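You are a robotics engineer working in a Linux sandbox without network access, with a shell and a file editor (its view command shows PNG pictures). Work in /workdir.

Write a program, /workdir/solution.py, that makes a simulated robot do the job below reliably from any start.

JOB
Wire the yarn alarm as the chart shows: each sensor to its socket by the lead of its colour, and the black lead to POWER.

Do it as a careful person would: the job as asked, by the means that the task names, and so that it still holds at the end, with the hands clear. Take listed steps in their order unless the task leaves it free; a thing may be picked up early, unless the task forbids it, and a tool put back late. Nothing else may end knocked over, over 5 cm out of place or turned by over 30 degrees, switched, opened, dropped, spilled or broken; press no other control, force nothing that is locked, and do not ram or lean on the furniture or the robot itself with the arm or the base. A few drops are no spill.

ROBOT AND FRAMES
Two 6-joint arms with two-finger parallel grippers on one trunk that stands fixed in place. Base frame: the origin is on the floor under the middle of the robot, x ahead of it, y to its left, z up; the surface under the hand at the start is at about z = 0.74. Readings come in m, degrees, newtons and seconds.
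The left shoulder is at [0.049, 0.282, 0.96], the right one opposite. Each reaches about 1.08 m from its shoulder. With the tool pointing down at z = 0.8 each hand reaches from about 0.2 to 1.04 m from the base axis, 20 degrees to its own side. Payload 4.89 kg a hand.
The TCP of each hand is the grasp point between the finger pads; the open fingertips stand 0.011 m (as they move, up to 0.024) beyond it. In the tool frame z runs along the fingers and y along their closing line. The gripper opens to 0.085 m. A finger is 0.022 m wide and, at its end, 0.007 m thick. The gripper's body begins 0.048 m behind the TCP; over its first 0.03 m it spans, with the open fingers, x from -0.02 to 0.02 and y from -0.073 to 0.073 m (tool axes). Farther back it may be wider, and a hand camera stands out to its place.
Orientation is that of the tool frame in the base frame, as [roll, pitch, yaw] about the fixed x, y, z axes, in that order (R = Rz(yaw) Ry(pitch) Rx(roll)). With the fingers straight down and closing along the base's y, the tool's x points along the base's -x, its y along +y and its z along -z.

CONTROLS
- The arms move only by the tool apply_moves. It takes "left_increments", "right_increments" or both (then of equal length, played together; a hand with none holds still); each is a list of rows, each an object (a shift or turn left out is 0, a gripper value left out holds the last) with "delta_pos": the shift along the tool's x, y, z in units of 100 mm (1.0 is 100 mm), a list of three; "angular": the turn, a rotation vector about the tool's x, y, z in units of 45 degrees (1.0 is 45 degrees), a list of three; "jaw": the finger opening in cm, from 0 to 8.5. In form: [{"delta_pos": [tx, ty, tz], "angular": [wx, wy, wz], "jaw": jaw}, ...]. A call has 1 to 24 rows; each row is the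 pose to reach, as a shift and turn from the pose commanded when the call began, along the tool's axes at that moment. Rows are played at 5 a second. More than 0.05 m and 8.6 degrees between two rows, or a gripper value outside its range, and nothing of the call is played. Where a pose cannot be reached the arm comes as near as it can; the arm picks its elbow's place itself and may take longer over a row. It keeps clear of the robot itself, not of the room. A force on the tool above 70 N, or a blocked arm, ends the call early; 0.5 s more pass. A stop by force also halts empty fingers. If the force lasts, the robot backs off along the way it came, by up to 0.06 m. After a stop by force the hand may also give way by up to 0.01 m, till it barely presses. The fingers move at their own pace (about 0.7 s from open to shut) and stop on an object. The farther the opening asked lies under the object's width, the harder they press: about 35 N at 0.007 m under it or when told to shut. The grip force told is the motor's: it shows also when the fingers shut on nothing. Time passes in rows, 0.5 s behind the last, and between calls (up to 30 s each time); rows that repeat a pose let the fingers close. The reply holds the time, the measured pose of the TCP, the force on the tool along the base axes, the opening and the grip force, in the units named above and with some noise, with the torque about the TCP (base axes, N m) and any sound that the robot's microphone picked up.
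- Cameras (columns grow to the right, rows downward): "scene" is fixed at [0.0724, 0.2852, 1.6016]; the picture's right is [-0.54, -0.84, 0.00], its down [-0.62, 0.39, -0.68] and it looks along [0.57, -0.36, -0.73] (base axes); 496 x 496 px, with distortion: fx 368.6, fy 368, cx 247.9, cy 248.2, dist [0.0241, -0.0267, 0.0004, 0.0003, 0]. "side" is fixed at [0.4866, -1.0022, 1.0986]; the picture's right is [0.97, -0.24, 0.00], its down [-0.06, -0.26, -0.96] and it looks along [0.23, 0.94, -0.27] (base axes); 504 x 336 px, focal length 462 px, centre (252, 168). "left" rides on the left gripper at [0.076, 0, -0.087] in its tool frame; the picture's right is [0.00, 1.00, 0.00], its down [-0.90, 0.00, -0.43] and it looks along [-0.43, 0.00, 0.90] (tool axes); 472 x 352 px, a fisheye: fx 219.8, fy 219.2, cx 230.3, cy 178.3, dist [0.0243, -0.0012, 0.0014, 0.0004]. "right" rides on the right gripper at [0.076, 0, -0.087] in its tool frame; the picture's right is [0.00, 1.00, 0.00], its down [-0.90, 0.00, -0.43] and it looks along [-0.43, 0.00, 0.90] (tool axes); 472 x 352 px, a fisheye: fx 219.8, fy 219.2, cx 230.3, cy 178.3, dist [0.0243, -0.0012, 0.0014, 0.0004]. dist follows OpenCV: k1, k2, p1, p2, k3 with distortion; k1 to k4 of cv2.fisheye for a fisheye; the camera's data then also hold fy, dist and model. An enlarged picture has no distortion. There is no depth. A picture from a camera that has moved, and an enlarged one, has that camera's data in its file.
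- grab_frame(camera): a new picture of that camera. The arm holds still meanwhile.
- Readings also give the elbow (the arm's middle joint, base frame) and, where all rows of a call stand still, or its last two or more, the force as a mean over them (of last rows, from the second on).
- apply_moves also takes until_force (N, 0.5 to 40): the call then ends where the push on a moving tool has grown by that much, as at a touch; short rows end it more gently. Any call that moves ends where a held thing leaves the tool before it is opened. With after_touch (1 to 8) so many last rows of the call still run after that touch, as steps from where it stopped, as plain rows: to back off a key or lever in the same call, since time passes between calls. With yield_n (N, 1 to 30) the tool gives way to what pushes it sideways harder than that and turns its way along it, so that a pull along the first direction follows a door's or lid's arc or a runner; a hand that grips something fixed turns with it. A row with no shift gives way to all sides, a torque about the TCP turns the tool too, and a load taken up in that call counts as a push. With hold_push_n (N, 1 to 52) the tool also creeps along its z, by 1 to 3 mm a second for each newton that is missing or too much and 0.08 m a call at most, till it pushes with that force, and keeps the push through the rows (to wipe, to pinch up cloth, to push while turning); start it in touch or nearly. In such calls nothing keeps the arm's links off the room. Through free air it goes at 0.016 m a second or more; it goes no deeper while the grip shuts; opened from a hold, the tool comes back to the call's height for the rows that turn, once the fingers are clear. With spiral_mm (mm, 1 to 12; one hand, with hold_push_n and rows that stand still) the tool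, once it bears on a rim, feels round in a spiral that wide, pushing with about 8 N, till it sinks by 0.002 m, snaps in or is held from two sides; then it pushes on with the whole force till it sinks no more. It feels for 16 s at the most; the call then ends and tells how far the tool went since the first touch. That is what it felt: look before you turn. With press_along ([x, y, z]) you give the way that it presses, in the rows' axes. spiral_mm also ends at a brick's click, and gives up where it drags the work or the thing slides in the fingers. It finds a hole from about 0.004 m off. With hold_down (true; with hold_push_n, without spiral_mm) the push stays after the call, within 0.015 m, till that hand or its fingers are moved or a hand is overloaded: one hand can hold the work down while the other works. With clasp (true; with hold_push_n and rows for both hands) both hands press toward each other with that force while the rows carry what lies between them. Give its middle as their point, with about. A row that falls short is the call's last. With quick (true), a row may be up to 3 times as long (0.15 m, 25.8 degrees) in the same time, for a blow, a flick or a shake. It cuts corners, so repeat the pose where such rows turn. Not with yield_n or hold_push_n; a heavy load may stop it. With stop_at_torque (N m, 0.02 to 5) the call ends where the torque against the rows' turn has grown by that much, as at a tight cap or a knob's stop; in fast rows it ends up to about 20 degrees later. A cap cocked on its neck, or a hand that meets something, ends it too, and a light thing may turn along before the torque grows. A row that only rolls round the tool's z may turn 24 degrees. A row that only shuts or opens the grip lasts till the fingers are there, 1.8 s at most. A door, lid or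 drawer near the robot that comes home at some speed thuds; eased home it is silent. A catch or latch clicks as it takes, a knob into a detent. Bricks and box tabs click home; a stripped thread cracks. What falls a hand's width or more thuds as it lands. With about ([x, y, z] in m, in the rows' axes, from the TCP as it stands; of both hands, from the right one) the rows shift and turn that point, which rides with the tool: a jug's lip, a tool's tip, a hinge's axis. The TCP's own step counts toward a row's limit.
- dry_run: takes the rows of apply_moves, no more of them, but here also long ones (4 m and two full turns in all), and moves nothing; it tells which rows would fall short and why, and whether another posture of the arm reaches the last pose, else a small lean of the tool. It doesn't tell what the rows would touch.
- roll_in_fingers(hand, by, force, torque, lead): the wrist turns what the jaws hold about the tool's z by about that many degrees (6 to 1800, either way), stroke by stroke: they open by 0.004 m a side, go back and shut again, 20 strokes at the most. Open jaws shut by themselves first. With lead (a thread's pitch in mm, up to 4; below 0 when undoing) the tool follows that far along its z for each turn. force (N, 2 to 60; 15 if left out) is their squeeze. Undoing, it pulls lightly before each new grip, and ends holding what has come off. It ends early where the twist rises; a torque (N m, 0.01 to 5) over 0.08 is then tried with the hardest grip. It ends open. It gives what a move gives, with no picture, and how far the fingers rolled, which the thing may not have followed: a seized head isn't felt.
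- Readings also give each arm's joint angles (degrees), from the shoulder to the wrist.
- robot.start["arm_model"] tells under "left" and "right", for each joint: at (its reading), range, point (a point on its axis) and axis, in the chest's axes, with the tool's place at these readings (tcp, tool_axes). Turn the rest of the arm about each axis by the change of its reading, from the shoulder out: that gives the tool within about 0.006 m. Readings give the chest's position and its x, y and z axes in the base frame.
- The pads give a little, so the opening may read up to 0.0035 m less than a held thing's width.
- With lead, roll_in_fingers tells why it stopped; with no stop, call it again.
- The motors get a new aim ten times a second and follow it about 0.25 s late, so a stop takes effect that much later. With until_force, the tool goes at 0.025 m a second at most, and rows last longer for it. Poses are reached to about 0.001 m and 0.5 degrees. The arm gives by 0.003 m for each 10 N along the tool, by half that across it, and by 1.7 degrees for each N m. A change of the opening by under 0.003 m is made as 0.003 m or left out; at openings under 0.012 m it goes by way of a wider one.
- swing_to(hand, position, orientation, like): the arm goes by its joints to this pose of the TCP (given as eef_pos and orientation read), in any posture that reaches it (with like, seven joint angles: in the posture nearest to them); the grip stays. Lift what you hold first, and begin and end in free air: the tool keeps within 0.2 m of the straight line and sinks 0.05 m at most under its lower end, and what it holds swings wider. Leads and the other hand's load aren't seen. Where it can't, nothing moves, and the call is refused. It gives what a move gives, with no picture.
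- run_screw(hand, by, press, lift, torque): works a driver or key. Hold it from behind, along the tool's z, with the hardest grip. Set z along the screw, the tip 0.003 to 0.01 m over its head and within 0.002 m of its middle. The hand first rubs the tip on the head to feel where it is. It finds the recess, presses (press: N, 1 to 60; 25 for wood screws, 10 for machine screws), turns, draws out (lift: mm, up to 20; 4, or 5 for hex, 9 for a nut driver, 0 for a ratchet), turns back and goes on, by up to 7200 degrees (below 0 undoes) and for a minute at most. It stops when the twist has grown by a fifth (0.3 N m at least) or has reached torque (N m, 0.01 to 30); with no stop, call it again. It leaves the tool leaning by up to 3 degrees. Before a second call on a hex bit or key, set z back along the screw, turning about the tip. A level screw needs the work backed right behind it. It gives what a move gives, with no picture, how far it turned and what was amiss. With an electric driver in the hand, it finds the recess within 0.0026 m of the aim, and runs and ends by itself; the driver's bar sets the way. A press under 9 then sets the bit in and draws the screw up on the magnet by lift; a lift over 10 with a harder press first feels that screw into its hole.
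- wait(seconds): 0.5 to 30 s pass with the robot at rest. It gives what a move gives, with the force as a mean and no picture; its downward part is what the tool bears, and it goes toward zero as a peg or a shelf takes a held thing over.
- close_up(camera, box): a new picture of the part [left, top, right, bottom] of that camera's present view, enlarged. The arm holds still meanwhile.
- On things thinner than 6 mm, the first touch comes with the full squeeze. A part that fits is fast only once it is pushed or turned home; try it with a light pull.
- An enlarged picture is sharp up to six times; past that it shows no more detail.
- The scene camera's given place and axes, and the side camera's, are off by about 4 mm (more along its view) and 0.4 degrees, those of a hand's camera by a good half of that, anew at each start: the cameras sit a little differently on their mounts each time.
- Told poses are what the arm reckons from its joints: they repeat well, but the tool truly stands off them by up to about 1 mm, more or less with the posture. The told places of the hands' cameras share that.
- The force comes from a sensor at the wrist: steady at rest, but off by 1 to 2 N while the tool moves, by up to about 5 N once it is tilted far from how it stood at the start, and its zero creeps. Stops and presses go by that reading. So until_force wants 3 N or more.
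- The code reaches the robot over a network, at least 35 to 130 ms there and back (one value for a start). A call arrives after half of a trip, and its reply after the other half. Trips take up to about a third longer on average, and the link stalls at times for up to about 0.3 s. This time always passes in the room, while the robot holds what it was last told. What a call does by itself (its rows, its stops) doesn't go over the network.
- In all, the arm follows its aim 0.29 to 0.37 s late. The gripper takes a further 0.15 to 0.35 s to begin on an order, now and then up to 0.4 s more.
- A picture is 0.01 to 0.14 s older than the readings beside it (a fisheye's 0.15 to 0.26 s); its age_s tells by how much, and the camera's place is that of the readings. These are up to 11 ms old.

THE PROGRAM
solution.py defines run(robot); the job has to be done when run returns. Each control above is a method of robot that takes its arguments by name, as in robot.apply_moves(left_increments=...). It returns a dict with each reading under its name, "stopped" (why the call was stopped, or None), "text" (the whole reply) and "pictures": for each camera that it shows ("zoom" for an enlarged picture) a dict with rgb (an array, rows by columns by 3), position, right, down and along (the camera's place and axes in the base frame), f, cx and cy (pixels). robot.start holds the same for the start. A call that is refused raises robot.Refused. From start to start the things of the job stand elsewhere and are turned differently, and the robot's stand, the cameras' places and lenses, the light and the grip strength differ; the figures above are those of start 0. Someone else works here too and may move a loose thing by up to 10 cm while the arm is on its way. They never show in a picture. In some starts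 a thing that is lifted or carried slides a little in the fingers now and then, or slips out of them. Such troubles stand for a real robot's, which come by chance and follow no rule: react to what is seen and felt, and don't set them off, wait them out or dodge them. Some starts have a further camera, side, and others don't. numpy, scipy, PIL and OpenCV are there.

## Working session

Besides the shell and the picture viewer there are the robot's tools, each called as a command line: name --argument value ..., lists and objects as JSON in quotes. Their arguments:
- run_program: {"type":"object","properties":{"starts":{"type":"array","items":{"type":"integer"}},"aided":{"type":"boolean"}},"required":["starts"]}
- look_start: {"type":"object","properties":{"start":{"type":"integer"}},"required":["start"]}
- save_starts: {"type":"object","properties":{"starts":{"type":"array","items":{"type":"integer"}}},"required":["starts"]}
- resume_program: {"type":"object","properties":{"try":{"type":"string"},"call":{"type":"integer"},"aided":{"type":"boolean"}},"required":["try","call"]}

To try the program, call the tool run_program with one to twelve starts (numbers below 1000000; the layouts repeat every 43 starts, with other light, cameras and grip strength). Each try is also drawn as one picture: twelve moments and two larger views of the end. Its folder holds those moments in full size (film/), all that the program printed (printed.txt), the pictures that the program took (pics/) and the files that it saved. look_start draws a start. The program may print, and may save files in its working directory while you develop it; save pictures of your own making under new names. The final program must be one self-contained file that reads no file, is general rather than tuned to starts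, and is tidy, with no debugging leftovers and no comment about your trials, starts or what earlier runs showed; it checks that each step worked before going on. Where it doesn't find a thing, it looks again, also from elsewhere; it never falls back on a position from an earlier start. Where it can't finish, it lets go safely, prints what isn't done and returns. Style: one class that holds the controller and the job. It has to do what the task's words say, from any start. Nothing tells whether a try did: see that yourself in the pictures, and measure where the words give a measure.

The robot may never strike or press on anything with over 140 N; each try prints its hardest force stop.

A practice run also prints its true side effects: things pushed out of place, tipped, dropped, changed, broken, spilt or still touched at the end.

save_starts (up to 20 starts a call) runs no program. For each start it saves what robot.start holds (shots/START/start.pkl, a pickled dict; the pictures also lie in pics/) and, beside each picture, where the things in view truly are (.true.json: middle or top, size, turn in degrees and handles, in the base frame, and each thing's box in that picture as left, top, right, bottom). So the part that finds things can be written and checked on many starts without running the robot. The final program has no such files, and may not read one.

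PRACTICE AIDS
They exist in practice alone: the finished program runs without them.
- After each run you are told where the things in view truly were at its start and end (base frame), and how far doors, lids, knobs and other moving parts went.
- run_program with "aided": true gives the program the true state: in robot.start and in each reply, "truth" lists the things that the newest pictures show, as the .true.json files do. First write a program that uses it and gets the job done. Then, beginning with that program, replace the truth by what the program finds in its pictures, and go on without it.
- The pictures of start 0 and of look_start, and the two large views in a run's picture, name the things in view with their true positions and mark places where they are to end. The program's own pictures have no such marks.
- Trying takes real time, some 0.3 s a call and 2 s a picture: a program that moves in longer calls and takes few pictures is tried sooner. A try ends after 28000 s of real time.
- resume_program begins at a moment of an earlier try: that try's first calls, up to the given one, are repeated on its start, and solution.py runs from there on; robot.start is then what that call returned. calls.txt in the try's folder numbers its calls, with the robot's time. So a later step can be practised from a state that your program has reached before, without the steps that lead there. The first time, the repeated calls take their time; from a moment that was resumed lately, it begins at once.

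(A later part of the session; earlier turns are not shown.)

```bash
cd /workdir && grep -h PECKS runs/020_start*/log.txt | awk '{print $2}' | sort -n | uniq -c | tr '\n' ';'; echo; grep -h PECKS runs/020_start*/log.txt | grep -E "black|PECKS ([5-9]|1[0-9]|2)" | cut -c1-220; grep -c press_shoulder runs/020_start*/log.txt; grep -h -E "TIGHT|SHORT" runs/020_start*/log.txt | cut -c1-100 | head -30
```

```text
     67 1;      6 2;      1 3;      2 4;      1 5;      1 6;      2 7;      2 10;
   PECKS 2 ('red', 'sensor') right [[0.3, -1.1, -0.2]] -> [ 0.5  0.7 -3.7]
   PECKS 6 ('yellow', 'socket') left [[1.0, -0.7, -1.4], [0.2, 0.1, -1.6], [-1.1, -0.0, -0.7], [2.5, 0.4, -0.4], [-2.6, -0.1, -0.4]] -> [ 1.1  0.1 -3.8]
   PECKS 2 ('green', 'socket') right [[-0.3, 0.4, -0.4]] -> [ 1.6 -0.7 -3.6]
   PECKS 7 ('green', 'socket') right [[0.2, -0.5, 0.2], [-1.2, 0.6, -0.5], [1.5, 0.6, 0.5], [0.2, 0.5, 0.4], [-1.3, -0.1, -0.4], [2.5, -0.0, 0.4]] -> [-2.5  0.2 -2.4]
   PECKS 2 ('blue', 'socket') right [[0.9, 0.2, -0.3]] -> [-1.1 -0.3 -3.5]
   PECKS 5 ('orange', 'socket') left [[0.2, 0.5, 0.1], [-1.4, -0.4, -1.2], [0.9, -0.5, -0.0], [2.2, 0.1, 0.1]] -> [-2.2 -0.1 -3.9]
   PECKS 7 ('black', 'socket') right [[0.0, -0.2, -2.5], [-1.4, 0.0, -2.2], [0.8, -0.0, -0.8], [2.1, 0.2, -0.8], [-2.3, -0.1, -0.2], [0.4, 0.6, -2.2]] -> [-0.8  0.2 -2.7]
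   PECKS 1 ('black', 'socket') right [] -> [-0.1 -0.1 -3.4]
   PECKS 10 ('blue', 'sensor') left [[-0.3, -0.7, 0.4], [1.0, -0.2, 0.3], [-0.1, -0.2, 0.4], [-1.7, 0.7, 0.2], [1.8, -0.5, 0.2], [-1.0, -0.3, 0.1], [0.3, 1.3, 0.2], [-2.6, -0.2, -0.0], [3.7, 0.4, -0.8]] -> [ 2.8  0.7 -2.
   PECKS 1 ('black', 'socket') right [] -> [ 0.5 -0.6 -3.1]
   PECKS 2 ('green', 'sensor') left [[0.9, 0.6, 0.6]] -> [-1.7  0.2 -2.5]
   PECKS 2 ('blue', 'socket') right [[0.1, -0.2, 0.3]] -> [-1.6  0.3 -2.1]
   PECKS 2 ('red', 'socket') left [[0.2, 0.1, -0.3]] -> [-1.5 -0.1 -2.8]
   PECKS 10 ('black', 'socket') right [[0.2, 0.2, -2.2], [-0.5, 0.1, -2.3], [0.7, 0.1, -2.2], [-0.7, 0.1, -2.2], [1.1, -0.1, -2.2], [-0.8, -0.1, -2.3], [-2.4, 0.2, -2.0], [2.1, -0.2, 0.4], [3.8, 0.5, 0.4]] -> [-1.7 -0.4 
   PECKS 1 ('black', 'socket') right [] -> [ 0.1 -0.4 -2.7]
runs/020_start0/log.txt:6
runs/020_start11/log.txt:3
runs/020_start21/log.txt:3
runs/020_start23/log.txt:0
runs/020_start3/log.txt:0
runs/020_start30/log.txt:2
runs/020_start36/log.txt:0
runs/020_start8/log.txt:0
   SHORT #145 left [-0.1 -0.8 -6.9]
   SHORT #214 left [ 0.3  0.  -7.7]
   SHORT #216 left [ 0.9 -0.3 -8.8]
   SHORT #281 right [ 1.5 -0.1 -6. ]
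   SHORT #351 right [-0.8  0.1 -8.2]
   SHORT #354 right [-0.7  0.1 -7.7]
   SHORT #356 right [  2.2   0.2 -12.8]
   SHORT #361 right [ 0.1  0.  -8.9]
   SHORT #363 right [  0.3  -0.2 -10.6]
   SHORT #368 right [-0.1  0.  -6.9]
   SHORT #370 right [-0.2 -0.9 -9.8]
   SHORT #412 right [ 0.2 -0.1 -8. ]
   SHORT #414 right [ 0.6 -0.6 -6.9]
   TIGHT #444 left [-2. -2. -2. -2. -2. -2.  0.  5. 10.]
   SHORT #232 left [ 0.6  0.  -6. ]
   SHORT #302 right [ 0.8 -0.8 -7.5]
   SHORT #307 right [-0.4  0.3 -6.1]
   SHORT #312 right [ 0.2  0.1 -7.8]
   SHORT #314 right [ 1.5  0.4 -8.2]
   SHORT #319 right [-0.1 -0.6 -6.3]
   SHORT #321 right [ 1.   0.3 -7.9]
   SHORT #148 left [ 0.  -0.5 -6.3]
   SHORT #168 right [ 0.6  0.7 -6. ]
   TIGHT #250 right [ 6.  4.  3.  2.  0. -1. -1. -3. -4.]
   SHORT #301 right [ 0.   0.1 -7.5]
   SHORT #304 right [ 0.2  0.  -9.2]
   SHORT #306 right [  0.7  -0.3 -14. ]
   SHORT #311 right [-0.1 -0.1 -8.1]
   SHORT #313 right [ 1.2 -0.9 -8.8]
   SHORT #99 left [ 0.2  0.1 -6.1]
```

```bash
cd /workdir && cat build.sh && wc -l src/*.py && cat src/a_head.py && cat src/e_job.py
```

```text
#!/bin/bash
cd /workdir; cat src/a_head.py src/b_geo.py src/c_vis.py src/d_ctl.py src/e_job.py > clean.py
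if [ "$1" = clean ]; then cp clean.py solution.py; else cat clean.py src/z_dev.py $1 > solution.py; fi
python3 -m py_compile solution.py && wc -l solution.py
   45 src/a_head.py
   70 src/b_geo.py
  270 src/c_vis.py
  304 src/d_ctl.py
  452 src/e_job.py
   21 src/x1.py
   91 src/z_dev.py
 1253 total
"""Wire the yarn alarm as its chart shows.

The hand cameras find the sensors, the sockets and the chart, and the chart is read by matching its
numerals with those on the alarm box. Each lead is picked up by one plug; the other hand takes the
plug that then hangs below, and both plugs are pushed home, one after the other.
"""
from itertools import product

import cv2
import numpy as np
from scipy.linalg import block_diag
from scipy.optimize import least_squares, linear_sum_assignment, minimize
from scipy.spatial.transform import Rotation

UP = np.array([0.0, 0.0, 1.0])
HANDS = ("left", "right")
SIDE = {"left": 1.0, "right": -1.0}
OTHER = {"left": "right", "right": "left"}

# Colours of the leads: hue and its tolerance (degrees), least saturation of a lead and of small print.
COLOURS = {"yellow": (51, 14, 0.45, 0.30), "green": (145, 28, 0.28, 0.12), "blue": (227, 18, 0.32, 0.14),
           "orange": (23, 11, 0.46, 0.32), "red": (-5, 16, 0.40, 0.15)}
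TABLE_TINT = (1.08, 1.0, 0.875)

# Sizes of the parts (m). A plug's place is the front of its barrel; its axis points along the pin.
BARREL_LENGTH, BARREL_RADIUS = 0.026, 0.0064
OUTLINE_STEPS = np.array([2, 3.5, 7, 10, 13, 16, 19, 23.5]) / 1000  # where its sides are measured
PIN_LENGTH, POWER_PIN_LENGTH = 0.014, 0.0095
SOCKET_PITCH, SENSOR_PITCH, ROW_GAP = 0.044, 0.068, 0.112
BOX_HEIGHT, SENSOR_HEIGHT, LABEL_TO_HOLE = 0.040, 0.050, 0.019
CHART_LEAN, CHART_ROWS, CHART_LINE = 30.0, 0.23 - 0.038 * np.arange(6), 0.17
CHART_NUMERALS, CHART_WIDTH, CHART_HEIGHT = 0.135, 0.43, 0.31

# The gripper (tool axes) and how it works.
PAD_HALF_WIDTH, PAD_END = 0.011, 0.024
SIGHT = np.array([-0.1, 0.0, 1.0])  # where a hand camera sees past its own fingers
PLUG_LEAN = 35.0  # angle between the fingers and a held plug, so that the camera sees the pin
HANGING_LEAN = 38.0  # the same for a hanging plug, whose cable has to clear the back of the gripper
TABLE_HEIGHT, SAFE_HEIGHT = 0.74, 0.25  # the safe height over the table clears the finished leads
HANG_LENGTH, HANG_HEIGHT = 0.355, 0.15  # a hanging plug: how far under the held one, and over the table
CAPTURE = 0.001  # a pin slips into its hole from this far off
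SETBACKS = 8  # after so many, a lead is left till the others are done

# Grasps of a lying plug: the fingers' lean (degrees), toward its pin (1) or its cable (-1), and a cost.
GRASPS = ((90 - PLUG_LEAN, 1, 0.0), (49, 1, 0.5), (25, 1, 3.0), (0, 1, 3.2), (0, -1, 3.4), (25, -1, 3.4), (45, -1, 3.6))

    # ------------------------------------------------------------------------------ picking up

    def lookouts(self):
        """Poses from which to search the table: each hand's home first, then other places."""
        yield {hand: self.home(hand) for hand in HANDS}
        for ahead, aside in ((0.2, 0.36), (-0.03, 0.3), (0.08, 0.5)):
            yield {hand: self.viewpoint(hand, self.place(ahead, SIDE[hand] * aside), 0.38) for hand in HANDS}
        for hand in HANDS:
            yield {OTHER[hand]: self.home(OTHER[hand]),
                   hand: self.viewpoint(hand, self.place(0.07, SIDE[hand] * 0.06), 0.35)}

    def lying_plugs(self, hand, colour):
        """The loose plugs of a colour that a hand sees: front, axis and whether a cable runs beside each."""
        pic = self.overviews[hand] = self.look(hand)
        middle = np.append(pic["position"][:2], self.table + BARREL_RADIUS) + heading(0) * 0.06
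        plane = grid(middle, heading(0), heading(90), span(0.26, 0.0015), span(0.26, 0.0015))
        allowed = self.past_fingers(hand, plane) & (self.distance(plane) > 0.002)
        plugs = []
        for _, front, axis in find_plugs(pic, colour, plane, allowed):
            near = self.look_at_plug(hand, front, axis)
            front, axis, shown = fit_plug([near], colour, front, axis, [0.005, 0.005, 0.001], [0.03, 0.03, 0.2])
            if shown > 0.75:
                beside = grid(front, -axis, np.cross(UP, axis), np.arange(0.013, 0.026, 0.001), span(0.021, 0.001))
                others = [likeness(near, c) for c in (*COLOURS, "black") if c != "black" or colour != "black"]
                cables = cv2.erode(sample(near, np.max(others, 0), beside), np.ones((2, 2)))
                plugs.append((front, axis, np.delete(cables, range(12, 32), 1).sum() > 6))
            if len(plugs) == (1 if colour == "black" else 2):
                break
        return plugs

    def grasp(self, front, axis, lean, way, crowded):
        """The pose that takes a lying plug with one corner of the pads just over the table or over a cable.

        The fingers lean toward the pin if way is 1, and toward the cable if it is -1.
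        """
        axes = leaning(azimuth_of(-way * axis), -lean)
        corner = front - axis * (BARREL_LENGTH / 2 + way * (0.005 if lean else PAD_HALF_WIDTH))
        return corner - UP * (0.0025 if crowded else 0.0053) - axes @ [-PAD_HALF_WIDTH, 0, PAD_END], axes

    def room(self, hand, position, axes):
        """The least gap round a hand that comes down to a pose on the table; below 0 if it can't get there."""
        if not all(self.reaches(hand, position + UP * up, axes) for up in (0, 0.1)):
            return -1.0
        return min(self.clearance(hand, position + UP * up, axes, jaw)
                   for up, jaw in ((0, 2.4), (0.02, 2.4), (0.05, 4), (0.1, 7), (0.16, 7)))

    def choose_grasp(self, plugs, failed):
        """The best hand, plug and grasp. Only a flat grasp is fit for plugging in; others need a second grip."""
        choices = []
        for (front, axis, crowded), hand, (lean, way, cost) in product(plugs, HANDS, GRASPS):
            position, axes = self.grasp(front, axis, lean, way, crowded)
            gap = self.room(hand, position, axes)
            aside = SIDE[hand] * (self.wrist(hand, position, axes[:, 2])[0][0] - self.origin)[1]
            cost += 2 * crowded + 1.5 * (gap < 0.006) + 20 * max(-aside, 0) - min(gap, 0.03) * 20
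            cost += 2 * sum(np.linalg.norm(front - place) < 0.02 and old in (None, (lean, way)) for place, old in failed)
            if gap > 0.002 and aside > -0.1:
                choices.append((cost, len(choices), hand, front, axis, (lean, way, crowded)))
        return min(choices)[2:] if choices else None

    def pick_up(self, colour, failed):
        """Find a loose plug of this colour and lift it a little."""
        for views in self.lookouts():
            self.travel(views, within=0.03, jaw=8.5, rest=3)
            choice = self.choose_grasp([plug for hand in views for plug in self.lying_plugs(hand, colour)], failed)
            if choice:
                break
        else:
            raise RuntimeError(f"no {colour} plug was found within reach")
        hand, front, axis, manner = choice
        failed.append((front, manner[:2]))
        self.travel({OTHER[hand]: self.home(OTHER[hand])}, within=0.03)
        position, axes = self.grasp(front, axis, *manner)
        aside = max((axes[:, 1] * 0.035, axes[:, 1] * -0.035),
                    key=lambda v: self.clearance(hand, position + UP * 0.08 + v, axes, 7))
        self.travel({hand: (position + UP * 0.08 + aside, axes)}, height=0.2, jaw=7.0, rest=4)
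        pics = [self.look_at_plug(hand, front, axis)]
        self.go({hand: (position + UP * 0.05, axes)}, jaw=4.0, rest=4)
        pics.append(self.look_at_plug(hand, front, axis))
        front, axis, shown = fit_plug(pics, colour, front, axis, [0.004, 0.004, 0.001], [0.03, 0.03, 0.1])
        if shown < 0.6:
            raise RuntimeError(f"the {colour} plug is no longer where it was seen")
        position, axes = self.grasp(front, axis, *manner)
        self.go({hand: (position + UP * 0.02, axes)}, jaw=2.4, rest=4)
        if not self.move({hand: (position, axes)}, pace=0.003, until_force=4):
            self.shift(hand, UP * 0.002)
        self.shut(hand, front, axis)
        self.shift(hand, UP * 0.04, pace=0.01, rest=3)
        self.check_grip(hand, colour)
        failed.pop()

    def check_grip(self, hand, colour):
        """Measure how the plug now sits in the fingers; a plug that is not made out spoils the grip."""
        (position, axes), (front, axis) = self.pose(hand), self.held[hand]
        front, axis = position + axes @ front, axes @ axis
        frame = np.stack([np.cross(axes[:, 1], axis), axes[:, 1], axis], 1)
        pic, fits = self.look_at_plug(hand, front, axis), []
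        for slide in (0, -0.004, 0.004, -0.008, 0.008):
            fits.append(fit_plug([pic], colour, front + axis * slide, axis, [0.0004, 0.001, 0.002],
                                 [0.008, 0.015, 0.008], reach=0.003, frame=frame))
            if fits[0][2] > 0.8:
                break
        front, axis, shown = max(fits, key=lambda fit: fit[2] + 0.1 * (fit is fits[0]))
        if shown > (0.25 if colour == "black" else 0.55):
            self.held[hand] = (axes.T @ (front - position), axes.T @ axis)
        else:
            self.spoilt.add(hand)

    def grips_well(self, hand):
        """Whether the grip will do for pushing the plug home."""
        front, axis = self.held[hand]
        x, _, z = (front - np.outer(np.arange(0, BARREL_LENGTH, 0.0005), axis)).T
        bite = 0.0005 * np.sum((np.abs(x) < PAD_HALF_WIDTH) & (z < PAD_END))
        free = (front - [PAD_HALF_WIDTH, 0, PAD_END]) @ axis
        lean = np.degrees(np.arctan2(axis[0], axis[2]))
        return hand not in self.spoilt and bite > 0.007 and free > 0.001 and 20 < lean < 55

    def put_down(self, hand, colour):
        """Lay the held plug on a free spot, turned so that it can be taken with a flat grasp."""
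        (held_front, held_axis), pic, choices = self.held[hand], self.overviews[hand], []
        busy = np.max([likeness(pic, c) for c in (*COLOURS, "black") if c != colour], 0)
        way = np.sign(held_axis[0])
        lean = min(way * np.degrees(np.arcsin(held_axis[2])), 90 - PLUG_LEAN)
        for ahead, aside, turn in product((0.04, 0.08, 0.12), (0.2, 0.23, 0.26, 0.29), (-90, -60, -30)):
            front, axis = self.place(ahead, SIDE[hand] * aside, BARREL_RADIUS), heading(self.yaw + SIDE[hand] * turn)
            axes = leaning(azimuth_of(-way * axis), -lean)
            pose = (front + UP * 0.003 - axes @ held_front, axes)
            gap = min(self.room(hand, *pose), self.room(hand, *self.grasp(front, axis, *GRASPS[0][:2], False)))
            spot = grid(front - axis * 0.02, axis, np.cross(UP, axis), span(0.04, 0.002), span(0.024, 0.002))
            cost = 20 * sample(pic, busy, spot).mean() + 10 * (gap < 0.004) + abs(turn + 90) / 300 + aside
            choices.append((cost, len(choices), pose))
        position, axes = min(choices)[2]
        self.travel({hand: (position + UP * 0.03, axes)}, height=0.1, pace=0.02)
        self.move({hand: (position, axes)}, pace=0.004, until_force=4)
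        self.open(hand, 2.4)
        self.shift(hand, UP * 0.05, pace=0.015)
        return position + axes @ held_front

    # --------------------------------------------------------------------------- the other end

    def upright_grasp(self, front, azimuth, lean=HANGING_LEAN, axis=-UP):
        """The pose that takes a plug which points more or less down, fit for pushing it home."""
        away = np.degrees(np.arctan2(axis @ heading(azimuth), -axis[2]))
        axes = turn_between(-UP, axis) @ leaning(azimuth, min(lean - 0.65 * min(away, 0), 58 - away))
        return front - axis * 0.009 - axes @ [0.005, 0, PAD_END], axes

    def hanging_poses(self, holder):
        """Where the free plug is to hang, over the table and in reach, and the holder's pose for that."""
        side, (front, axis) = SIDE[holder], self.held[holder]
        axes = leaning(side * 90, PLUG_LEAN - 90)
        rise = UP * HANG_LENGTH + axes @ axis * [0.075, 0.075, 0] - axes @ front
        for aside, ahead in product(np.arange(0.26, 0, -0.02), (0.06, 0.03)):
            place = self.place(ahead, side * aside, HANG_HEIGHT)
            beyond = self.upright_grasp(place + heading(side * 45) * 0.04, side * 45)
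            if self.reaches(OTHER[holder], *beyond) and self.reaches(holder, place + rise, axes):
                break
        return place, (place + rise, axes)

    def hang(self, holder, calm):
        """Raise one plug till the other hangs free; to calm that one, touch it down on the table once more."""
        place, top = self.hanging_poses(holder)
        if self.pose(holder)[0][2] < self.table + 0.12:
            self.shift(holder, UP * 0.1, pace=0.02)
        above = np.append(self.pose(holder)[0][:2], top[0][2])
        above = next((p for p in np.linspace(above, top[0], 8) if self.reaches(holder, p, top[1])), top[0])
        self.go({holder: (above, top[1])}, pace=0.025)
        self.go({holder: top}, pace=0.015)
        if calm:
            self.shift(holder, -UP * (HANG_HEIGHT + 0.01), pace=0.02, rest=6)
            self.shift(holder, UP * 0.06, pace=0.004)
            self.go({holder: top}, pace=0.015)
        return place

    def take_other_end(self, holder, colour, calm):
        """Let the lead hang from the holder and take its free plug with the other hand."""
        hand, azimuth, front = OTHER[holder], SIDE[holder] * 45, self.hang(holder, calm)
        position, axes = self.upright_grasp(front, azimuth)
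        ahead, left, pics, rays = heading(azimuth), heading(azimuth + 90), [], []
        for aside in (-0.03, 0.03):
            view = (position - ahead * 0.11 + left * aside + UP * 0.04, axes)
            self.travel({hand: view}, height=SAFE_HEIGHT * (not pics), jaw=8.5, rest=5)
            plane = grid(front, -UP, left, span(0.13, 0.001), span(0.1, 0.001))
            pics.append(self.look(hand, [front + UP * 0.11, front - UP * 0.09]))
            found = find_plugs(pics[-1], colour, plane, angles=range(-40, 41, 10))
            if not found:
                raise RuntimeError(f"the other {colour} plug does not hang free")
            rays.append(unit(found[0][1] - pics[-1]["position"]))
        across = [np.eye(3) - np.outer(ray, ray) for ray in rays]
        front = np.linalg.solve(sum(across), sum(m @ pic["position"] for m, pic in zip(across, pics)))
        front, axis, shown = fit_plug(pics, colour, front, found[0][2], 0.01, 0.2)
        if shown < 0.6 or axis[2] > -0.8:
            raise RuntimeError(f"the other {colour} plug does not hang straight")
        position, pics = self.upright_grasp(front, azimuth)[0], []
        for aside in (0.02, -0.02):
            self.go({hand: (position + left * aside - ahead * 0.025, axes)}, pace=0.015, jaw=8.5, rest=4)
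            pics.append(self.look_at_plug(hand, front, axis))
        front, axis, shown = fit_plug(pics, colour, front, axis, 0.004, 0.1)
        if shown < 0.6:
            raise RuntimeError(f"the hanging {colour} plug does not keep still")
        position, axes = self.upright_grasp(front, azimuth, axis=axis)
        self.go({hand: (position - ahead * 0.02, axes)}, jaw=4.0)
        self.go({hand: (position, axes)}, pace=0.008, rest=3)
        self.shut(hand, front, axis)
        self.check_grip(hand, colour)

    # ----------------------------------------------------------------------------- plugging in

    def over(self, hand, point, azimuth):
        """The pose that holds the hand's plug upright with the front of its barrel at a point."""
        if hand not in self.held:
            return self.upright_grasp(point, azimuth, PLUG_LEAN)
        (front, axis), axes = self.held[hand], leaning(azimuth, PLUG_LEAN)
        if self.grips_well(hand):
            axes = turn_between(axes @ axis, -UP) @ axes
        return point - axes @ front, axes

    def abreast(self):
        """Bring the two hands, which hold one lead, side by side over the box."""
        low = min(HANDS, key=lambda hand: self.pose(hand)[0][2])
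        self.shift(low, UP * max(self.table + SAFE_HEIGHT - 0.02 - self.pose(low)[0][2], 0), pace=0.03)
        aside = np.clip(np.mean([self.pose(hand)[0][1] for hand in HANDS]) - self.origin[1], -0.1, 0.1)
        self.go({hand: self.over(hand, self.place(0.02, aside + SIDE[hand] * 0.1, SAFE_HEIGHT - 0.02), -SIDE[hand] * 25)
                 for hand in HANDS}, pace=0.03)

    def approach(self, hand, key):
        """The cost of working at a hole with a hand, and the azimuth from which that is best done."""
        hole, choices = self.holes[key], []
        for azimuth in -SIDE[hand] * np.arange(-20, 61, 10):
            if all(self.reaches(hand, *self.over(hand, hole + UP * up, azimuth)) for up in (0, 0.1)):
                gap = self.clearance(hand, *self.over(hand, hole + UP * 0.003, azimuth), 2.0, but=key)
                if gap > 0:
                    choices.append((abs(azimuth + SIDE[hand] * 10) / 100 - 50 * min(gap, 0.012), azimuth))
        return min(choices, default=(np.inf, 0.0))

    def beside(self, hand, hole, height):
        """Where a hand keeps its end of the lead while the other hand is at a height over a hole."""
        point = hole + heading(self.yaw + 90) * SIDE[hand] * 0.18 - heading(self.yaw) * 0.06
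        point[2] = max(hole[2] + height, self.table + 0.16)
        return self.over(hand, point, -SIDE[hand] * 35)

    def plug_in_next(self, colour, keys):
        """Push one held plug into its hole, the sensor's first, while a second hand keeps the other end clear."""
        key, choices = keys[0], []
        for hand in self.held:
            cost, azimuth = self.approach(hand, key)
            if len(self.held) == 2:
                waiting = self.beside(OTHER[hand], self.holes[key], 0)[0]
                cost += self.approach(OTHER[hand], keys[1])[0] + 3 * abs((waiting - self.holes[keys[1]])[1])
                cost += sum(abs((waiting - self.holes[k])[1]) < 0.05 for k in self.seated) * 0.3
            choices.append((cost, hand, azimuth))
        cost, hand, azimuth = min(choices)
        if cost == np.inf:
            self.spoilt.update(self.held)
            raise RuntimeError(f"the {key[1]} for the {colour} plug is out of reach")
        hole, other = self.holes[key], OTHER[hand]
        if other in self.held:
            self.abreast()
        for height in self.way_to(hand, key, azimuth):
            goals = {hand: self.over(hand, hole + UP * height, azimuth)}
            if other in self.held:
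                goals[other] = self.beside(other, hole, height)
            self.go(goals, pace=0.025, rest=3)
        self.check_grip(hand, colour)
        if not self.grips_well(hand):
            raise RuntimeError(f"the {colour} plug has shifted in the fingers")
        self.feel_into(hand, key, azimuth)
        self.push_home(hand, key, azimuth)

    def way_to(self, hand, key, azimuth):
        """Lift a plug that has a way to go, as far as its cable allows; gives the heights to stop at over its hole."""
        if key[0] == "black":
            self.shift(hand, UP * max(self.table + 0.12 - self.pose(hand)[0][2], 0), pace=0.02)
            return 0.07, 0.03
        if len(self.held) == 1:
            position, axes = self.pose(hand)
            goal = self.over(hand, self.holes[key], azimuth)[0]
            self.go({hand: (np.append((2 * position + goal)[:2] / 3, self.table + SAFE_HEIGHT - 0.01), axes)}, pace=0.025)
        return 0.15, 0.03

    def tip(self, hand, key):
        """Where the tip of the held plug's pin is, seen from the mouth of a hole."""
        (position, axes), (front, axis) = self.pose(hand), self.held[hand]
        return position + axes @ (front + axis * (POWER_PIN_LENGTH if key[0] == "black" else PIN_LENGTH)) - self.holes[key]

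    def feel_into(self, hand, key, azimuth):
        """Peck lightly where the hole is most likely to be, till the pin sinks in."""
        along, across = np.meshgrid(span(0.007, 0.00025), span(0.004, 0.00025), indexing="ij")
        places = along[..., None] * heading(azimuth) + across[..., None] * heading(azimuth + 90)
        odds = (1 + (along / 0.003) ** 2 + (across / 0.0012) ** 2) ** -2.5
        self.go({hand: self.over(hand, self.holes[key] + UP * 0.02, azimuth)}, rest=3)
        surface = -0.0004
        for _ in range(20):
            aim = places[np.unravel_index(cv2.GaussianBlur(odds, (0, 0), 2.0).argmax(), odds.shape)]
            self.shift(hand, aim + UP * 0.003 - self.tip(hand, key), rest=3)
            idle = self.force(hand)
            for step in (0.0045, 0.002, 0.002, 0.002):
                self.shift(hand, -UP * step, pace=0.002, rest=3)
                if self.tip(hand, key)[2] < surface - 0.0023:
                    return self.give_way(hand, idle)
                if (self.force(hand) - idle)[2] > 4.5:
                    break
            off = np.linalg.norm((places - self.tip(hand, key))[..., :2], axis=-1)
            surface = max(surface, self.tip(hand, key)[2])
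            odds *= 1 - 0.9 * np.exp(-(off / CAPTURE) ** 4)
            self.shift(hand, UP * 0.005)
        self.spoilt.add(hand)
        self.shift(hand, UP * 0.03)
        raise RuntimeError(f"the {key[0]} plug does not find its {key[1]}")

    def give_way(self, hand, idle):
        """Shift sideways till the hole no longer bears on the pin."""
        for _ in range(3):
            load = (self.force(hand) - idle) * [1, 1, 0]
            if np.linalg.norm(load) < 1.5:
                break
            self.shift(hand, load * 0.00018, rest=3)

    def push(self, hand, depth, force):
        """Push straight down and ease off again; true if a plug was heard to snap in."""
        idle = self.force(hand)
        stopped = not self.shift(hand, -UP * depth, pace=0.002, rest=2, until_force=force)
        snapped = "snap" in str(self.now.get("heard"))
        if not stopped:
            self.shift(hand, UP * 0.0003 * max((self.force(hand) - idle)[2], 0), rest=2)
        return snapped

    def push_home(self, hand, key, azimuth):
        """Push the plug till it snaps in, by its barrel or else by its shoulder, and look that it is home."""
        (position, axes), hole = self.pose(hand), self.holes[key]
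        height = (position + axes @ self.held[hand][0] - hole)[2]
        snapped = self.push(hand, height + 0.01, 22)
        self.open(hand, 2.4)
        for attempt in range(3):
            if attempt or not snapped:
                snapped = self.press_shoulder(hand, hole, azimuth)
            self.shift(hand, self.pose(hand)[1][:, 2] * -0.06, pace=0.015, rest=4)
            height = self.standing_height(hand, key)
            if snapped if height is None else height < 0.002:
                self.seated.add(key)
                return self.travel({hand: self.home(hand)}, within=0.03, jaw=8.5)
            if height is None:
                break
        raise RuntimeError(f"the {key[0]} plug does not go home in its {key[1]}")

    def press_shoulder(self, hand, hole, azimuth):
        """Shut the fingers on the plug's boot and press on the back of its barrel."""
        axes = leaning(azimuth, PLUG_LEAN)
        self.go({hand: (hole + UP * (BARREL_LENGTH + 0.008) - axes @ [PAD_HALF_WIDTH - 0.001, 0, PAD_END], axes)},
                pace=0.01, rest=3)
        self.play({hand: [{"jaw": 0.0}] * 5})
        snapped = self.push(hand, 0.02, 32)
        self.open(hand, 2.4)
        return snapped

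    def standing_height(self, hand, key):
        """How high the barrel of a plug stands over its hole, or None if no plug is seen there."""
        hole = self.holes[key]
        pic = self.look_at_plug(hand, hole, -UP)
        front, _, shown = fit_plug([pic], key[0], hole + UP * 0.002, -UP, [0.0006, 0.0006, 0.004], 0.02)
        return (front - hole)[2] if shown > 0.5 else None

    def unplug(self, key):
        """Take a seated plug out again, so as to get hold of its lead."""
        _, azimuth, hand = min((*self.approach(hand, key), hand) for hand in HANDS)
        self.travel({OTHER[hand]: self.home(OTHER[hand])}, within=0.03, jaw=8.5)
        position, axes = self.over(hand, self.holes[key], azimuth)
        self.travel({hand: (position - axes[:, 2] * 0.06, axes)}, jaw=2.4, pace=0.03, rest=4)
        height = self.standing_height(hand, key)
        if height is None:
            self.seated.remove(key)
            raise RuntimeError(f"the {key[0]} plug is not in its {key[1]}")
        self.move({hand: (position + UP * (height + 0.002), axes)}, pace=0.005, until_force=6)
        self.shut(hand, self.holes[key] + UP * height, -UP)
        self.shift(hand, UP * 0.04, pace=0.004, rest=3)
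        self.seated.remove(key)
        self.check_grip(hand, key[0])

    # --------------------------------------------------------------------------------- the job

    def missing(self, colour):
        """The holes that still lack their plug of this colour, the sensor first."""
        return [key for key in self.holes if key[0] == colour and key not in self.seated]

    def stand_back(self):
        """Take the empty hands out of the way."""
        for hand in HANDS:
            if hand not in self.held:
                if self.now[f"{hand}_opening"] < 0.02:
                    self.open(hand, 2.4)
                self.travel({hand: self.home(hand)}, within=0.03, jaw=8.5)

    def wire(self, colour):
        """Seat the plugs of one lead, step by step from whatever state it is in."""
        failed, setbacks, misses, upset = [], 0, 0, False
        for _ in range(50):
            keys, hands = self.missing(colour), sorted(self.held, key=self.grips_well)
            if not hands and (not keys or setbacks >= SETBACKS):
                break
            anchored = len(keys) == 1 and colour != "black"
            try:
                if upset:
                    upset = False
                    self.stand_back()
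                elif not hands and anchored:
                    self.unplug(next(key for key in self.seated if key[0] == colour))
                elif not hands:
                    self.pick_up(colour, failed)
                elif self.grips_well(hands[0]) and setbacks < SETBACKS and (misses < 3 or len(hands) == 2):
                    if len(hands) < len(keys):
                        misses += 1
                        self.take_other_end(hands[0], colour, calm=misses > 1 or setbacks > 0)
                    else:
                        misses = 0
                        self.plug_in_next(colour, keys)
                elif len(hands) == 2 or anchored:
                    self.open(hands[0], 4.0)
                    upset = True
                else:
                    failed += [(self.put_down(hands[0], colour), None)] * (misses // 3 * 3)
                    misses = 0
            except (RuntimeError, self.robot.Refused) as setback:
                setbacks, upset = setbacks + 1, True
                print(f"{colour} lead: {setback}")

    def inspect(self):
        """Look from several sides whether every plug still sits home; one that doesn't counts as missing."""
        doubtful = set(self.seated)
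        for hand, azimuth in (("right", 0), ("left", -25), ("right", 25)):
            if doubtful:
                self.travel({hand: self.viewpoint(hand, self.place(0.05, 0, 0.06), 0.33, 50, azimuth)}, within=0.03, rest=4)
                heights = {key: self.standing_height(hand, key) for key in sorted(doubtful)}
                doubtful = {key for key, height in heights.items() if height is None or height > 0.002}
                self.stand_back()
        self.seated -= doubtful

    def run(self):
        try:
            self.survey()
            for _ in range(3):
                for colour in (*COLOURS, "black"):
                    self.wire(colour)
                self.stand_back()
                self.inspect()
                if self.seated == set(self.holes):
                    return print("All leads are plugged in.")
            print("Not done:", ", ".join(f"{colour} {end}" for colour, end in self.holes.keys() - self.seated))
        except (RuntimeError, self.robot.Refused) as setback:
            print(f"Not done: the job was given up, as {setback}.")


def run(robot):
    YarnAlarmWirer(robot).run()
```

```bash
cd /workdir && cat src/d_ctl.py
```

```text
# ------------------------------------------------------------------------------------- the program

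class YarnAlarmWirer:
    """Controller and job. A step that fails raises RuntimeError, and the job goes on from what it then finds."""

    def __init__(self, robot):
        self.robot, self.now = robot, robot.start
        self.arms = {hand: self.measure_arm(hand) for hand in HANDS}
        self.cameras = {hand: self.camera_in_tool(hand) for hand in HANDS}
        self.mounts = {hand: np.zeros(6) for hand in HANDS}
        self.gains = {}
        self.table = TABLE_HEIGHT
        self.origin, self.yaw, self.chart = None, 0.0, None
        self.holes = {}  # (colour, "sensor" or "socket") -> mouth of the hole
        self.seated = set()  # keys of the holes that hold their plug
        self.held = {}  # hand -> front and axis of its plug, in the tool's axes
        self.spoilt = set()  # hands whose grip has proved unfit for plugging in
        self.overviews = {}  # hand -> its last picture of its side of the table

    # ------------------------------------------------------------------------------------ arms

    def pose(self, hand):
        turn = Rotation.from_euler("xyz", self.now[f"{hand}_orientation"], degrees=True)
        return np.array(self.now[f"{hand}_eef_pos"]), turn.as_matrix()

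    def force(self, hand):
        return np.array(self.now.get(f"{hand}_mean force", self.now[f"{hand}_wrist_force"]))

    def measure_arm(self, hand):
        model, chest = self.now["arm_model"][hand], np.array(self.now["chest position"])
        points, axes = np.array(model["point"]) + chest, np.array(model["axis"])
        length = sum(np.linalg.norm(np.cross(points[b] - points[a], axes[1])) for a, b in ((1, 3), (3, 4)))
        return {"base": points[0], "length": length, "offset": (points[5] - points[0]) @ axes[1],
                "link": abs((points[6] - points[5]) @ axes[5]),
                "tool": abs((model["tcp"] + chest - points[5]) @ axes[6])}

    def wrist(self, hand, position, fingers):
        """The three wrist joints, from the tool back, and the direction of the link between the first two."""
        arm = self.arms[hand]
        last = position - arm["tool"] * fingers
        out = last - arm["base"]
        across = heading(azimuth_of(out) + 90 - np.degrees(np.arcsin(arm["offset"] / np.hypot(*out[:2]))))
        link = unit(np.cross(fingers, across))
        middle = last - arm["link"] * link
        return np.array([last, middle, middle - arm["offset"] * across]), link

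    def spin(self, hand, position, axes):
        """The last joint's angle (rad) at a pose."""
        link = self.wrist(hand, position, axes[:, 2])[1]
        return np.arctan2(np.cross(axes[:, 0], link) @ axes[:, 2], -link @ axes[:, 0])

    def reaches(self, hand, position, axes):
        arm, first = self.arms[hand], self.wrist(hand, position, axes[:, 2])[0][2]
        stretch = np.linalg.norm(first - arm["base"]) / arm["length"]
        return 0.3 < stretch < 0.975 and abs(self.spin(hand, position, axes)) < np.radians(165)

    def between(self, hand, start, goal, share):
        """A pose on the way from one to another, such that the last joint keeps off its stops."""
        position = start[0] + (goal[0] - start[0]) * share
        fingers = unit(start[1][:, 2] * (1 - share) + goal[1][:, 2] * share)
        spin = self.spin(hand, *start) * (1 - share) + self.spin(hand, *goal) * share
        link = self.wrist(hand, position, fingers)[1]
        x = -link * np.cos(spin) - np.cross(fingers, link) * np.sin(spin)
        return position, np.stack([x, np.cross(fingers, x), fingers], 1)

    def play(self, rows, **options):
        """Play rows for one hand or both, and make sure that held plugs are still held."""
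        self.now = self.robot.apply_moves(**{f"{hand}_increments": r for hand, r in rows.items()}, **options)
        lost = [hand for hand in self.held if self.now[f"{hand}_opening"] < 0.009]
        for hand in lost:
            del self.held[hand]
        if lost:
            raise RuntimeError(f"the plug has left the {lost[0]} hand")

    def move(self, goals, pace=0.045, jaw=None, rest=0, **options):
        """Take the hands smoothly to their poses; false if a force ended the move on the way."""
        starts = {hand: self.pose(hand) for hand in goals}
        count = 1.0
        for hand, goal in goals.items():
            way = [self.between(hand, starts[hand], goal, share)[1] for share in np.linspace(0, 1, 11)]
            turn = 10 * max(Rotation.from_matrix(a.T @ b).magnitude() for a, b in zip(way, way[1:]))
            count = max(count, np.linalg.norm(goal[0] - starts[hand][0]) / pace, np.degrees(turn) / 7.5)
        calls = int(np.ceil(count / 15))
        count = int(np.ceil(1.25 * count / calls))
        eased = np.cumsum(np.minimum(np.minimum(np.arange(count), np.arange(count)[::-1]) + 0.5, count / 5))
        for call in range(calls):
            rows = {hand: [] for hand in goals}
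            for hand, goal in goals.items():
                here, axes = self.pose(hand)
                for share in (call + eased / eased[-1]) / calls:
                    position, turned = self.between(hand, starts[hand], goal, share)
                    row = {"delta_pos": (axes.T @ (position - here) * 10).tolist(),
                           "angular": (Rotation.from_matrix(axes.T @ turned).as_rotvec(degrees=True) / 45).tolist()}
                    rows[hand].append(row if jaw is None or hand in self.held else {**row, "jaw": jaw})
                rows[hand] += rows[hand][-1:] * (rest if call == calls - 1 else 0)
            self.play(rows, **options)
            if self.now["stopped"]:
                return False
        return True

    def go(self, goals, within=0.01, **options):
        """Move through free air and make sure that the hands arrive."""
        for _ in range(3):
            if not self.move(goals, **options):
                self.settle()
                raise RuntimeError("a hand was stopped on its way")
            miss = max(np.linalg.norm(self.pose(hand)[0] - goal[0]) for hand, goal in goals.items())
            if miss < within:
                return
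        if miss > max(within, 0.003):
            raise RuntimeError("a hand does not reach its place")

    def shift(self, hand, by, **options):
        position, axes = self.pose(hand)
        return self.move({hand: (position + by, axes)}, **options)

    def settle(self, seconds=0.6):
        self.play({hand: [{}] * min(int(seconds * 5), 24) for hand in HANDS})

    def open(self, hand, jaw):
        self.held.pop(hand, None)
        self.play({hand: [{"jaw": jaw}] * 4})

    def shut(self, hand, front, axis):
        """Shut the fingers on the plug at this place and make sure that they hold just that."""
        self.play({hand: [{"jaw": 0.0}] * 5})
        if not 0.0105 < self.now[f"{hand}_opening"] < 0.0145:
            self.open(hand, 3.0)
            raise RuntimeError("the fingers did not shut on a plug")
        position, axes = self.pose(hand)
        self.held[hand] = (axes.T @ (front - position) * [1, 0, 1], unit(axes.T @ axis * [1, 0, 1]))
        self.spoilt.discard(hand)

    # ------------------------------------------------------------------------------- clearance

    def place(self, ahead, left, height=0.0):
        """A point given from the middle of the socket row, at a height over the table."""
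        return self.origin + heading(self.yaw) * ahead + heading(self.yaw + 90) * left + UP * height

    def distance(self, points, but=None):
        """How far points are from the box, the sensors, the adaptor, the seated plugs and the chart."""
        axes = np.stack([heading(self.yaw), heading(self.yaw + 90), UP], 1)
        blocks = [((-0.004, 0, 0), (0.038, 0.139, BOX_HEIGHT)), ((0, 0, 0), (0.012, 0.16, 0.005)),
                  ((0.115, 0, 0), (0.032, 0.158, SENSOR_HEIGHT)), ((0.107, 0, 0), (0.02, 0.19, 0.006)),
                  ((0.267, -0.3, 0), (0.04, 0.024, 0.032))]
        blocks += [((self.holes[key] - self.origin) @ axes, (0.007, 0.007, 0.04)) for key in self.seated - {but}]
        local = (points - self.origin) @ axes
        gaps = [np.abs(local - middle) - half for middle, half in blocks]
        if self.chart:
            right, up = chart_axes(self.chart[1])
            local = (points - self.chart[0]) @ np.stack([right, up, np.cross(up, right)], 1)
            gaps.append(np.abs(local - [0, CHART_HEIGHT / 2, 0.03]) - [CHART_WIDTH / 2, CHART_HEIGHT / 2, 0.04])
        return np.min([np.linalg.norm(np.maximum(gap, 0), axis=-1) for gap in gaps], 0)

    def clearance(self, hand, position, axes, jaw, but=None):
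        """The least gap between the hand at a pose and the things on the table."""
        half = jaw / 200
        balls = [(0, 0, -0.1, 0.042), (0, 0, -0.14, 0.042), (0, 0, -0.19, 0.048)]
        for side in (-1, 1):
            balls += [(x, side * 0.01, z, r) for x, z, r in
                      ((0.078, -0.102, 0.022), (-0.053, -0.096, 0.016), (-0.053, -0.112, 0.016))]
            balls += [(x, side * (half + y), z, r) for x in (-0.007, 0.007)
                      for y, z, r in ((0.004, 0.02, 0.004), (0.007, 0.0, 0.007))]
            balls += [(0, side * (half + 0.018), -0.03, 0.018), (0, side * (half + 0.022), -0.065, 0.02)]
        balls = np.array(balls)
        middles = np.vstack([position + balls[:, :3] @ axes.T, self.wrist(hand, position, axes[:, 2])[0]])
        return (self.distance(middles, but) - np.append(balls[:, 3], [0.07] * 3)).min()

    def travel(self, goals, height=SAFE_HEIGHT, **options):
        """Move by way of a safe height over the table."""
        def raised(position, axes):
            return np.append(position[:2], max(position[2], self.table + height)), axes

        for way in ({hand: raised(*self.pose(hand)) for hand in goals}, {h: raised(*g) for h, g in goals.items()}):
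            ends = [(way[hand][0], self.pose(hand)[0], goals[hand][0]) for hand in goals]
            if all(max(np.linalg.norm(e[0] - e[k]) for e in ends) > 0.01 for k in (1, 2)):
                self.go(way, pace=options.get("pace", 0.045))
        self.go(goals, **options)

    # --------------------------------------------------------------------------------- cameras

    def camera_in_tool(self, hand):
        pic, (position, axes) = self.now["pictures"][hand], self.pose(hand)
        return {**pic, "position": axes.T @ (pic["position"] - position),
                **{key: axes.T @ pic[key] for key in ("right", "down", "along")}}

    def look(self, hand, points=None):
        """A corrected picture from a hand's camera, enlarged round the points if some are given."""
        if points is None:
            pic = self.robot.grab_frame(camera=hand)["pictures"][hand]
        else:
            (position, axes), camera = self.pose(hand), self.cameras[hand]
            pixels, size = project(camera, (np.array(points) - position) @ axes), camera["rgb"].shape[1::-1]
            half = np.clip(np.ptp(pixels, axis=0).max() / 2 + 8, 40, min(size) / 2 - 2)
            middle = np.clip((pixels.min(0) + pixels.max(0)) / 2, half + 1, np.array(size) - half - 1)
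            box = [int(v) for v in (*(middle - half), *(middle + half))]
            pic = self.robot.close_up(camera=hand, box=box)["pictures"]["zoom"]
        pic = {**pic, **{key: np.array(pic[key], float) for key in ("position", "right", "down", "along")}}
        if hand not in self.gains:
            self.gains[hand] = white_balance(pic, self.table)
        return remounted({**pic, "rgb": pic["rgb"] * self.gains[hand]}, self.mounts[hand])

    def look_at_plug(self, hand, front, axis):
        return self.look(hand, [front + axis * 0.02, front - axis * 0.045])

    def past_fingers(self, hand, points):
        """Which points the hand's open fingers leave in sight."""
        position, axes = self.pose(hand)
        x, _, z = np.moveaxis((points - position) @ axes - self.cameras[hand]["position"], -1, 0)
        return x > -0.6 * z

    def viewpoint(self, hand, target, distance, lean=0.0, azimuth=0.0):
        """A pose from which the camera sees the target, leaning from the arm's side as far as the reach needs."""
        outward = azimuth_of(target - self.arms[hand]["base"])
        for extra in range(0, 41, 5):
            axes = Rotation.from_rotvec(heading(outward - 90) * np.radians(extra)).as_matrix() @ leaning(azimuth, lean)
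            position = target - axes @ (unit(SIGHT) * distance + self.cameras[hand]["position"])
            if self.reaches(hand, position, axes):
                break
        return position, axes

    def home(self, hand):
        """The pose from which a hand overlooks its own side of the table."""
        return self.viewpoint(hand, self.place(0.07, SIDE[hand] * 0.32), 0.35)

    # ---------------------------------------------------------------------------------- survey

    def survey(self):
        """Find the holes, true up the cameras on them, and read from the chart which lead goes where."""
        self.go({hand: (np.array([0.5, SIDE[hand] * 0.45, self.table + 0.3]), leaning(0, 0)) for hand in HANDS}, jaw=8.5)
        sensor_colours = self.find_rig()
        holes, numerals = self.measure_holes()
        for colour, hole in zip(sensor_colours, holes[6:]):
            self.holes[colour, "sensor"] = hole
        for colour, number in self.read_chart(numerals).items():
            self.holes[colour, "socket"] = holes[number]

    def find_rig(self):
        """Find the sensors and the chart roughly; gives the sensors' colours from the left."""
        for x, y, height in ((0.6, -0.02, 0.29), (0.52, -0.15, 0.36), (0.66, 0.1, 0.34)):
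            self.go({"right": (np.array([x, y, self.table + height]), leaning(0, 40))}, within=0.03, rest=3)
            labels = find_labels(self.look("right"), self.table + SENSOR_HEIGHT)
            if labels:
                middle, self.yaw, colours = labels
                self.origin = middle + heading(self.yaw) * (LABEL_TO_HOLE - ROW_GAP) - UP * SENSOR_HEIGHT
                pic = self.look("right", [self.place(0.3, side * 0.28, 0.15) for side in (-1, 1)])
                self.chart = find_chart(pic, self.place(0.27, 0), self.yaw, 0.2, 36)
                if self.chart:
                    return colours
        raise RuntimeError("the sensors or the chart were not found")

    def measure_holes(self):
        """Look at the holes from several sides with both hands; gives the holes and the box's numerals."""
        rows, sightings, nearest = None, [], None
        for hand in ("right", "left"):
            for distance, lean, azimuth in ((0.33, 0, 0), (0.22, 0, 0), (0.25, 0, 45), (0.25, 0, -45), (0.22, 25, -20)):
                view = self.viewpoint(hand, self.place(0.05, 0, 0.045), distance, lean, azimuth * SIDE[hand])
                self.go({hand: view}, within=0.03, rest=4)
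                if hand not in self.gains:
                    self.look(hand)
                pic = self.look(hand, [self.place(x, y, 0.045) for x in (-0.04, 0.125) for y in (-0.15, 0.15)])
                if rows is None or None in rows:
                    rows = [find_hole_row(pic, self.place(0, 0, BOX_HEIGHT), self.yaw, SOCKET_PITCH, 6),
                            find_hole_row(pic, self.place(ROW_GAP, 0, SENSOR_HEIGHT), self.yaw, SENSOR_PITCH, 5)]
                    if None in rows:
                        continue
                guesses = np.vstack([row_of(*rows[0], SOCKET_PITCH, 6), row_of(*rows[1], SENSOR_PITCH, 5)])
                found = {k: find_hole(pic, guess, 0.009) for k, guess in enumerate(guesses)}
                found = {k: hole for k, hole in found.items() if hole is not None}
                if len(found) >= 4:
                    sightings.append((hand, pic, list(found), project(pic, list(found.values()))))
            self.go({hand: self.home(hand)})
        if any(sum(s[0] == hand for s in sightings) < 2 for hand in HANDS):
            raise RuntimeError("the holes were not found")
        holes, self.mounts = calibrate(sightings, rows)
        self.origin = holes[:6].mean(0) - UP * BOX_HEIGHT
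        self.table, self.yaw = self.origin[2], azimuth_of(holes[0] - holes[5]) - 90
        ahead, right = heading(self.yaw), heading(self.yaw - 90)
        numerals = [[glyph(remounted(pic, self.mounts[hand]), hole - ahead * 0.025, right, ahead, 0.018)
                     for hand, pic, _, _ in sightings] for hole in holes[:6]]
        return holes, [[shape for shape in shapes if shape is not None] for shapes in numerals]

    def read_chart(self, numerals):
        """Each colour's socket, counted from the left. The socket without a numeral is POWER."""
        for hand, distance, lean in (("right", 0.36, 45), ("left", 0.36, 45), ("right", 0.44, 35), ("left", 0.3, 50)):
            foot, yaw, _ = self.chart
            right, up = chart_axes(yaw)
            view = self.viewpoint(hand, foot + right * 0.05 + up * 0.135, distance, lean, yaw)
            self.go({hand: view}, within=0.05, rest=3)
            pic = self.look(hand, [foot + right * u + up * w for u in (-0.09, 0.17) for w in (0.02, 0.25)])
            self.go({hand: self.home(hand)})
            self.chart = find_chart(pic, foot, yaw, 0.06, 9) or self.chart
            foot, yaw, colours = self.chart
            right, up = chart_axes(yaw)
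            printed = {colour: glyph(pic, foot + up * height + right * CHART_NUMERALS, right, up, 0.018)
                       for colour, height in zip(colours, CHART_ROWS) if colour != "black"}
            match = np.array([[max([0.0] + [a @ b for b in shapes if a is not None]) for shapes in numerals]
                              for a in printed.values()])
            lines, sockets = linear_sum_assignment(-match)
            if match[lines, sockets].min() > 0.88:
                return {**dict(zip(printed, sockets)), "black": (set(range(6)) - set(sockets)).pop()}
        raise RuntimeError("the chart could not be read")
```

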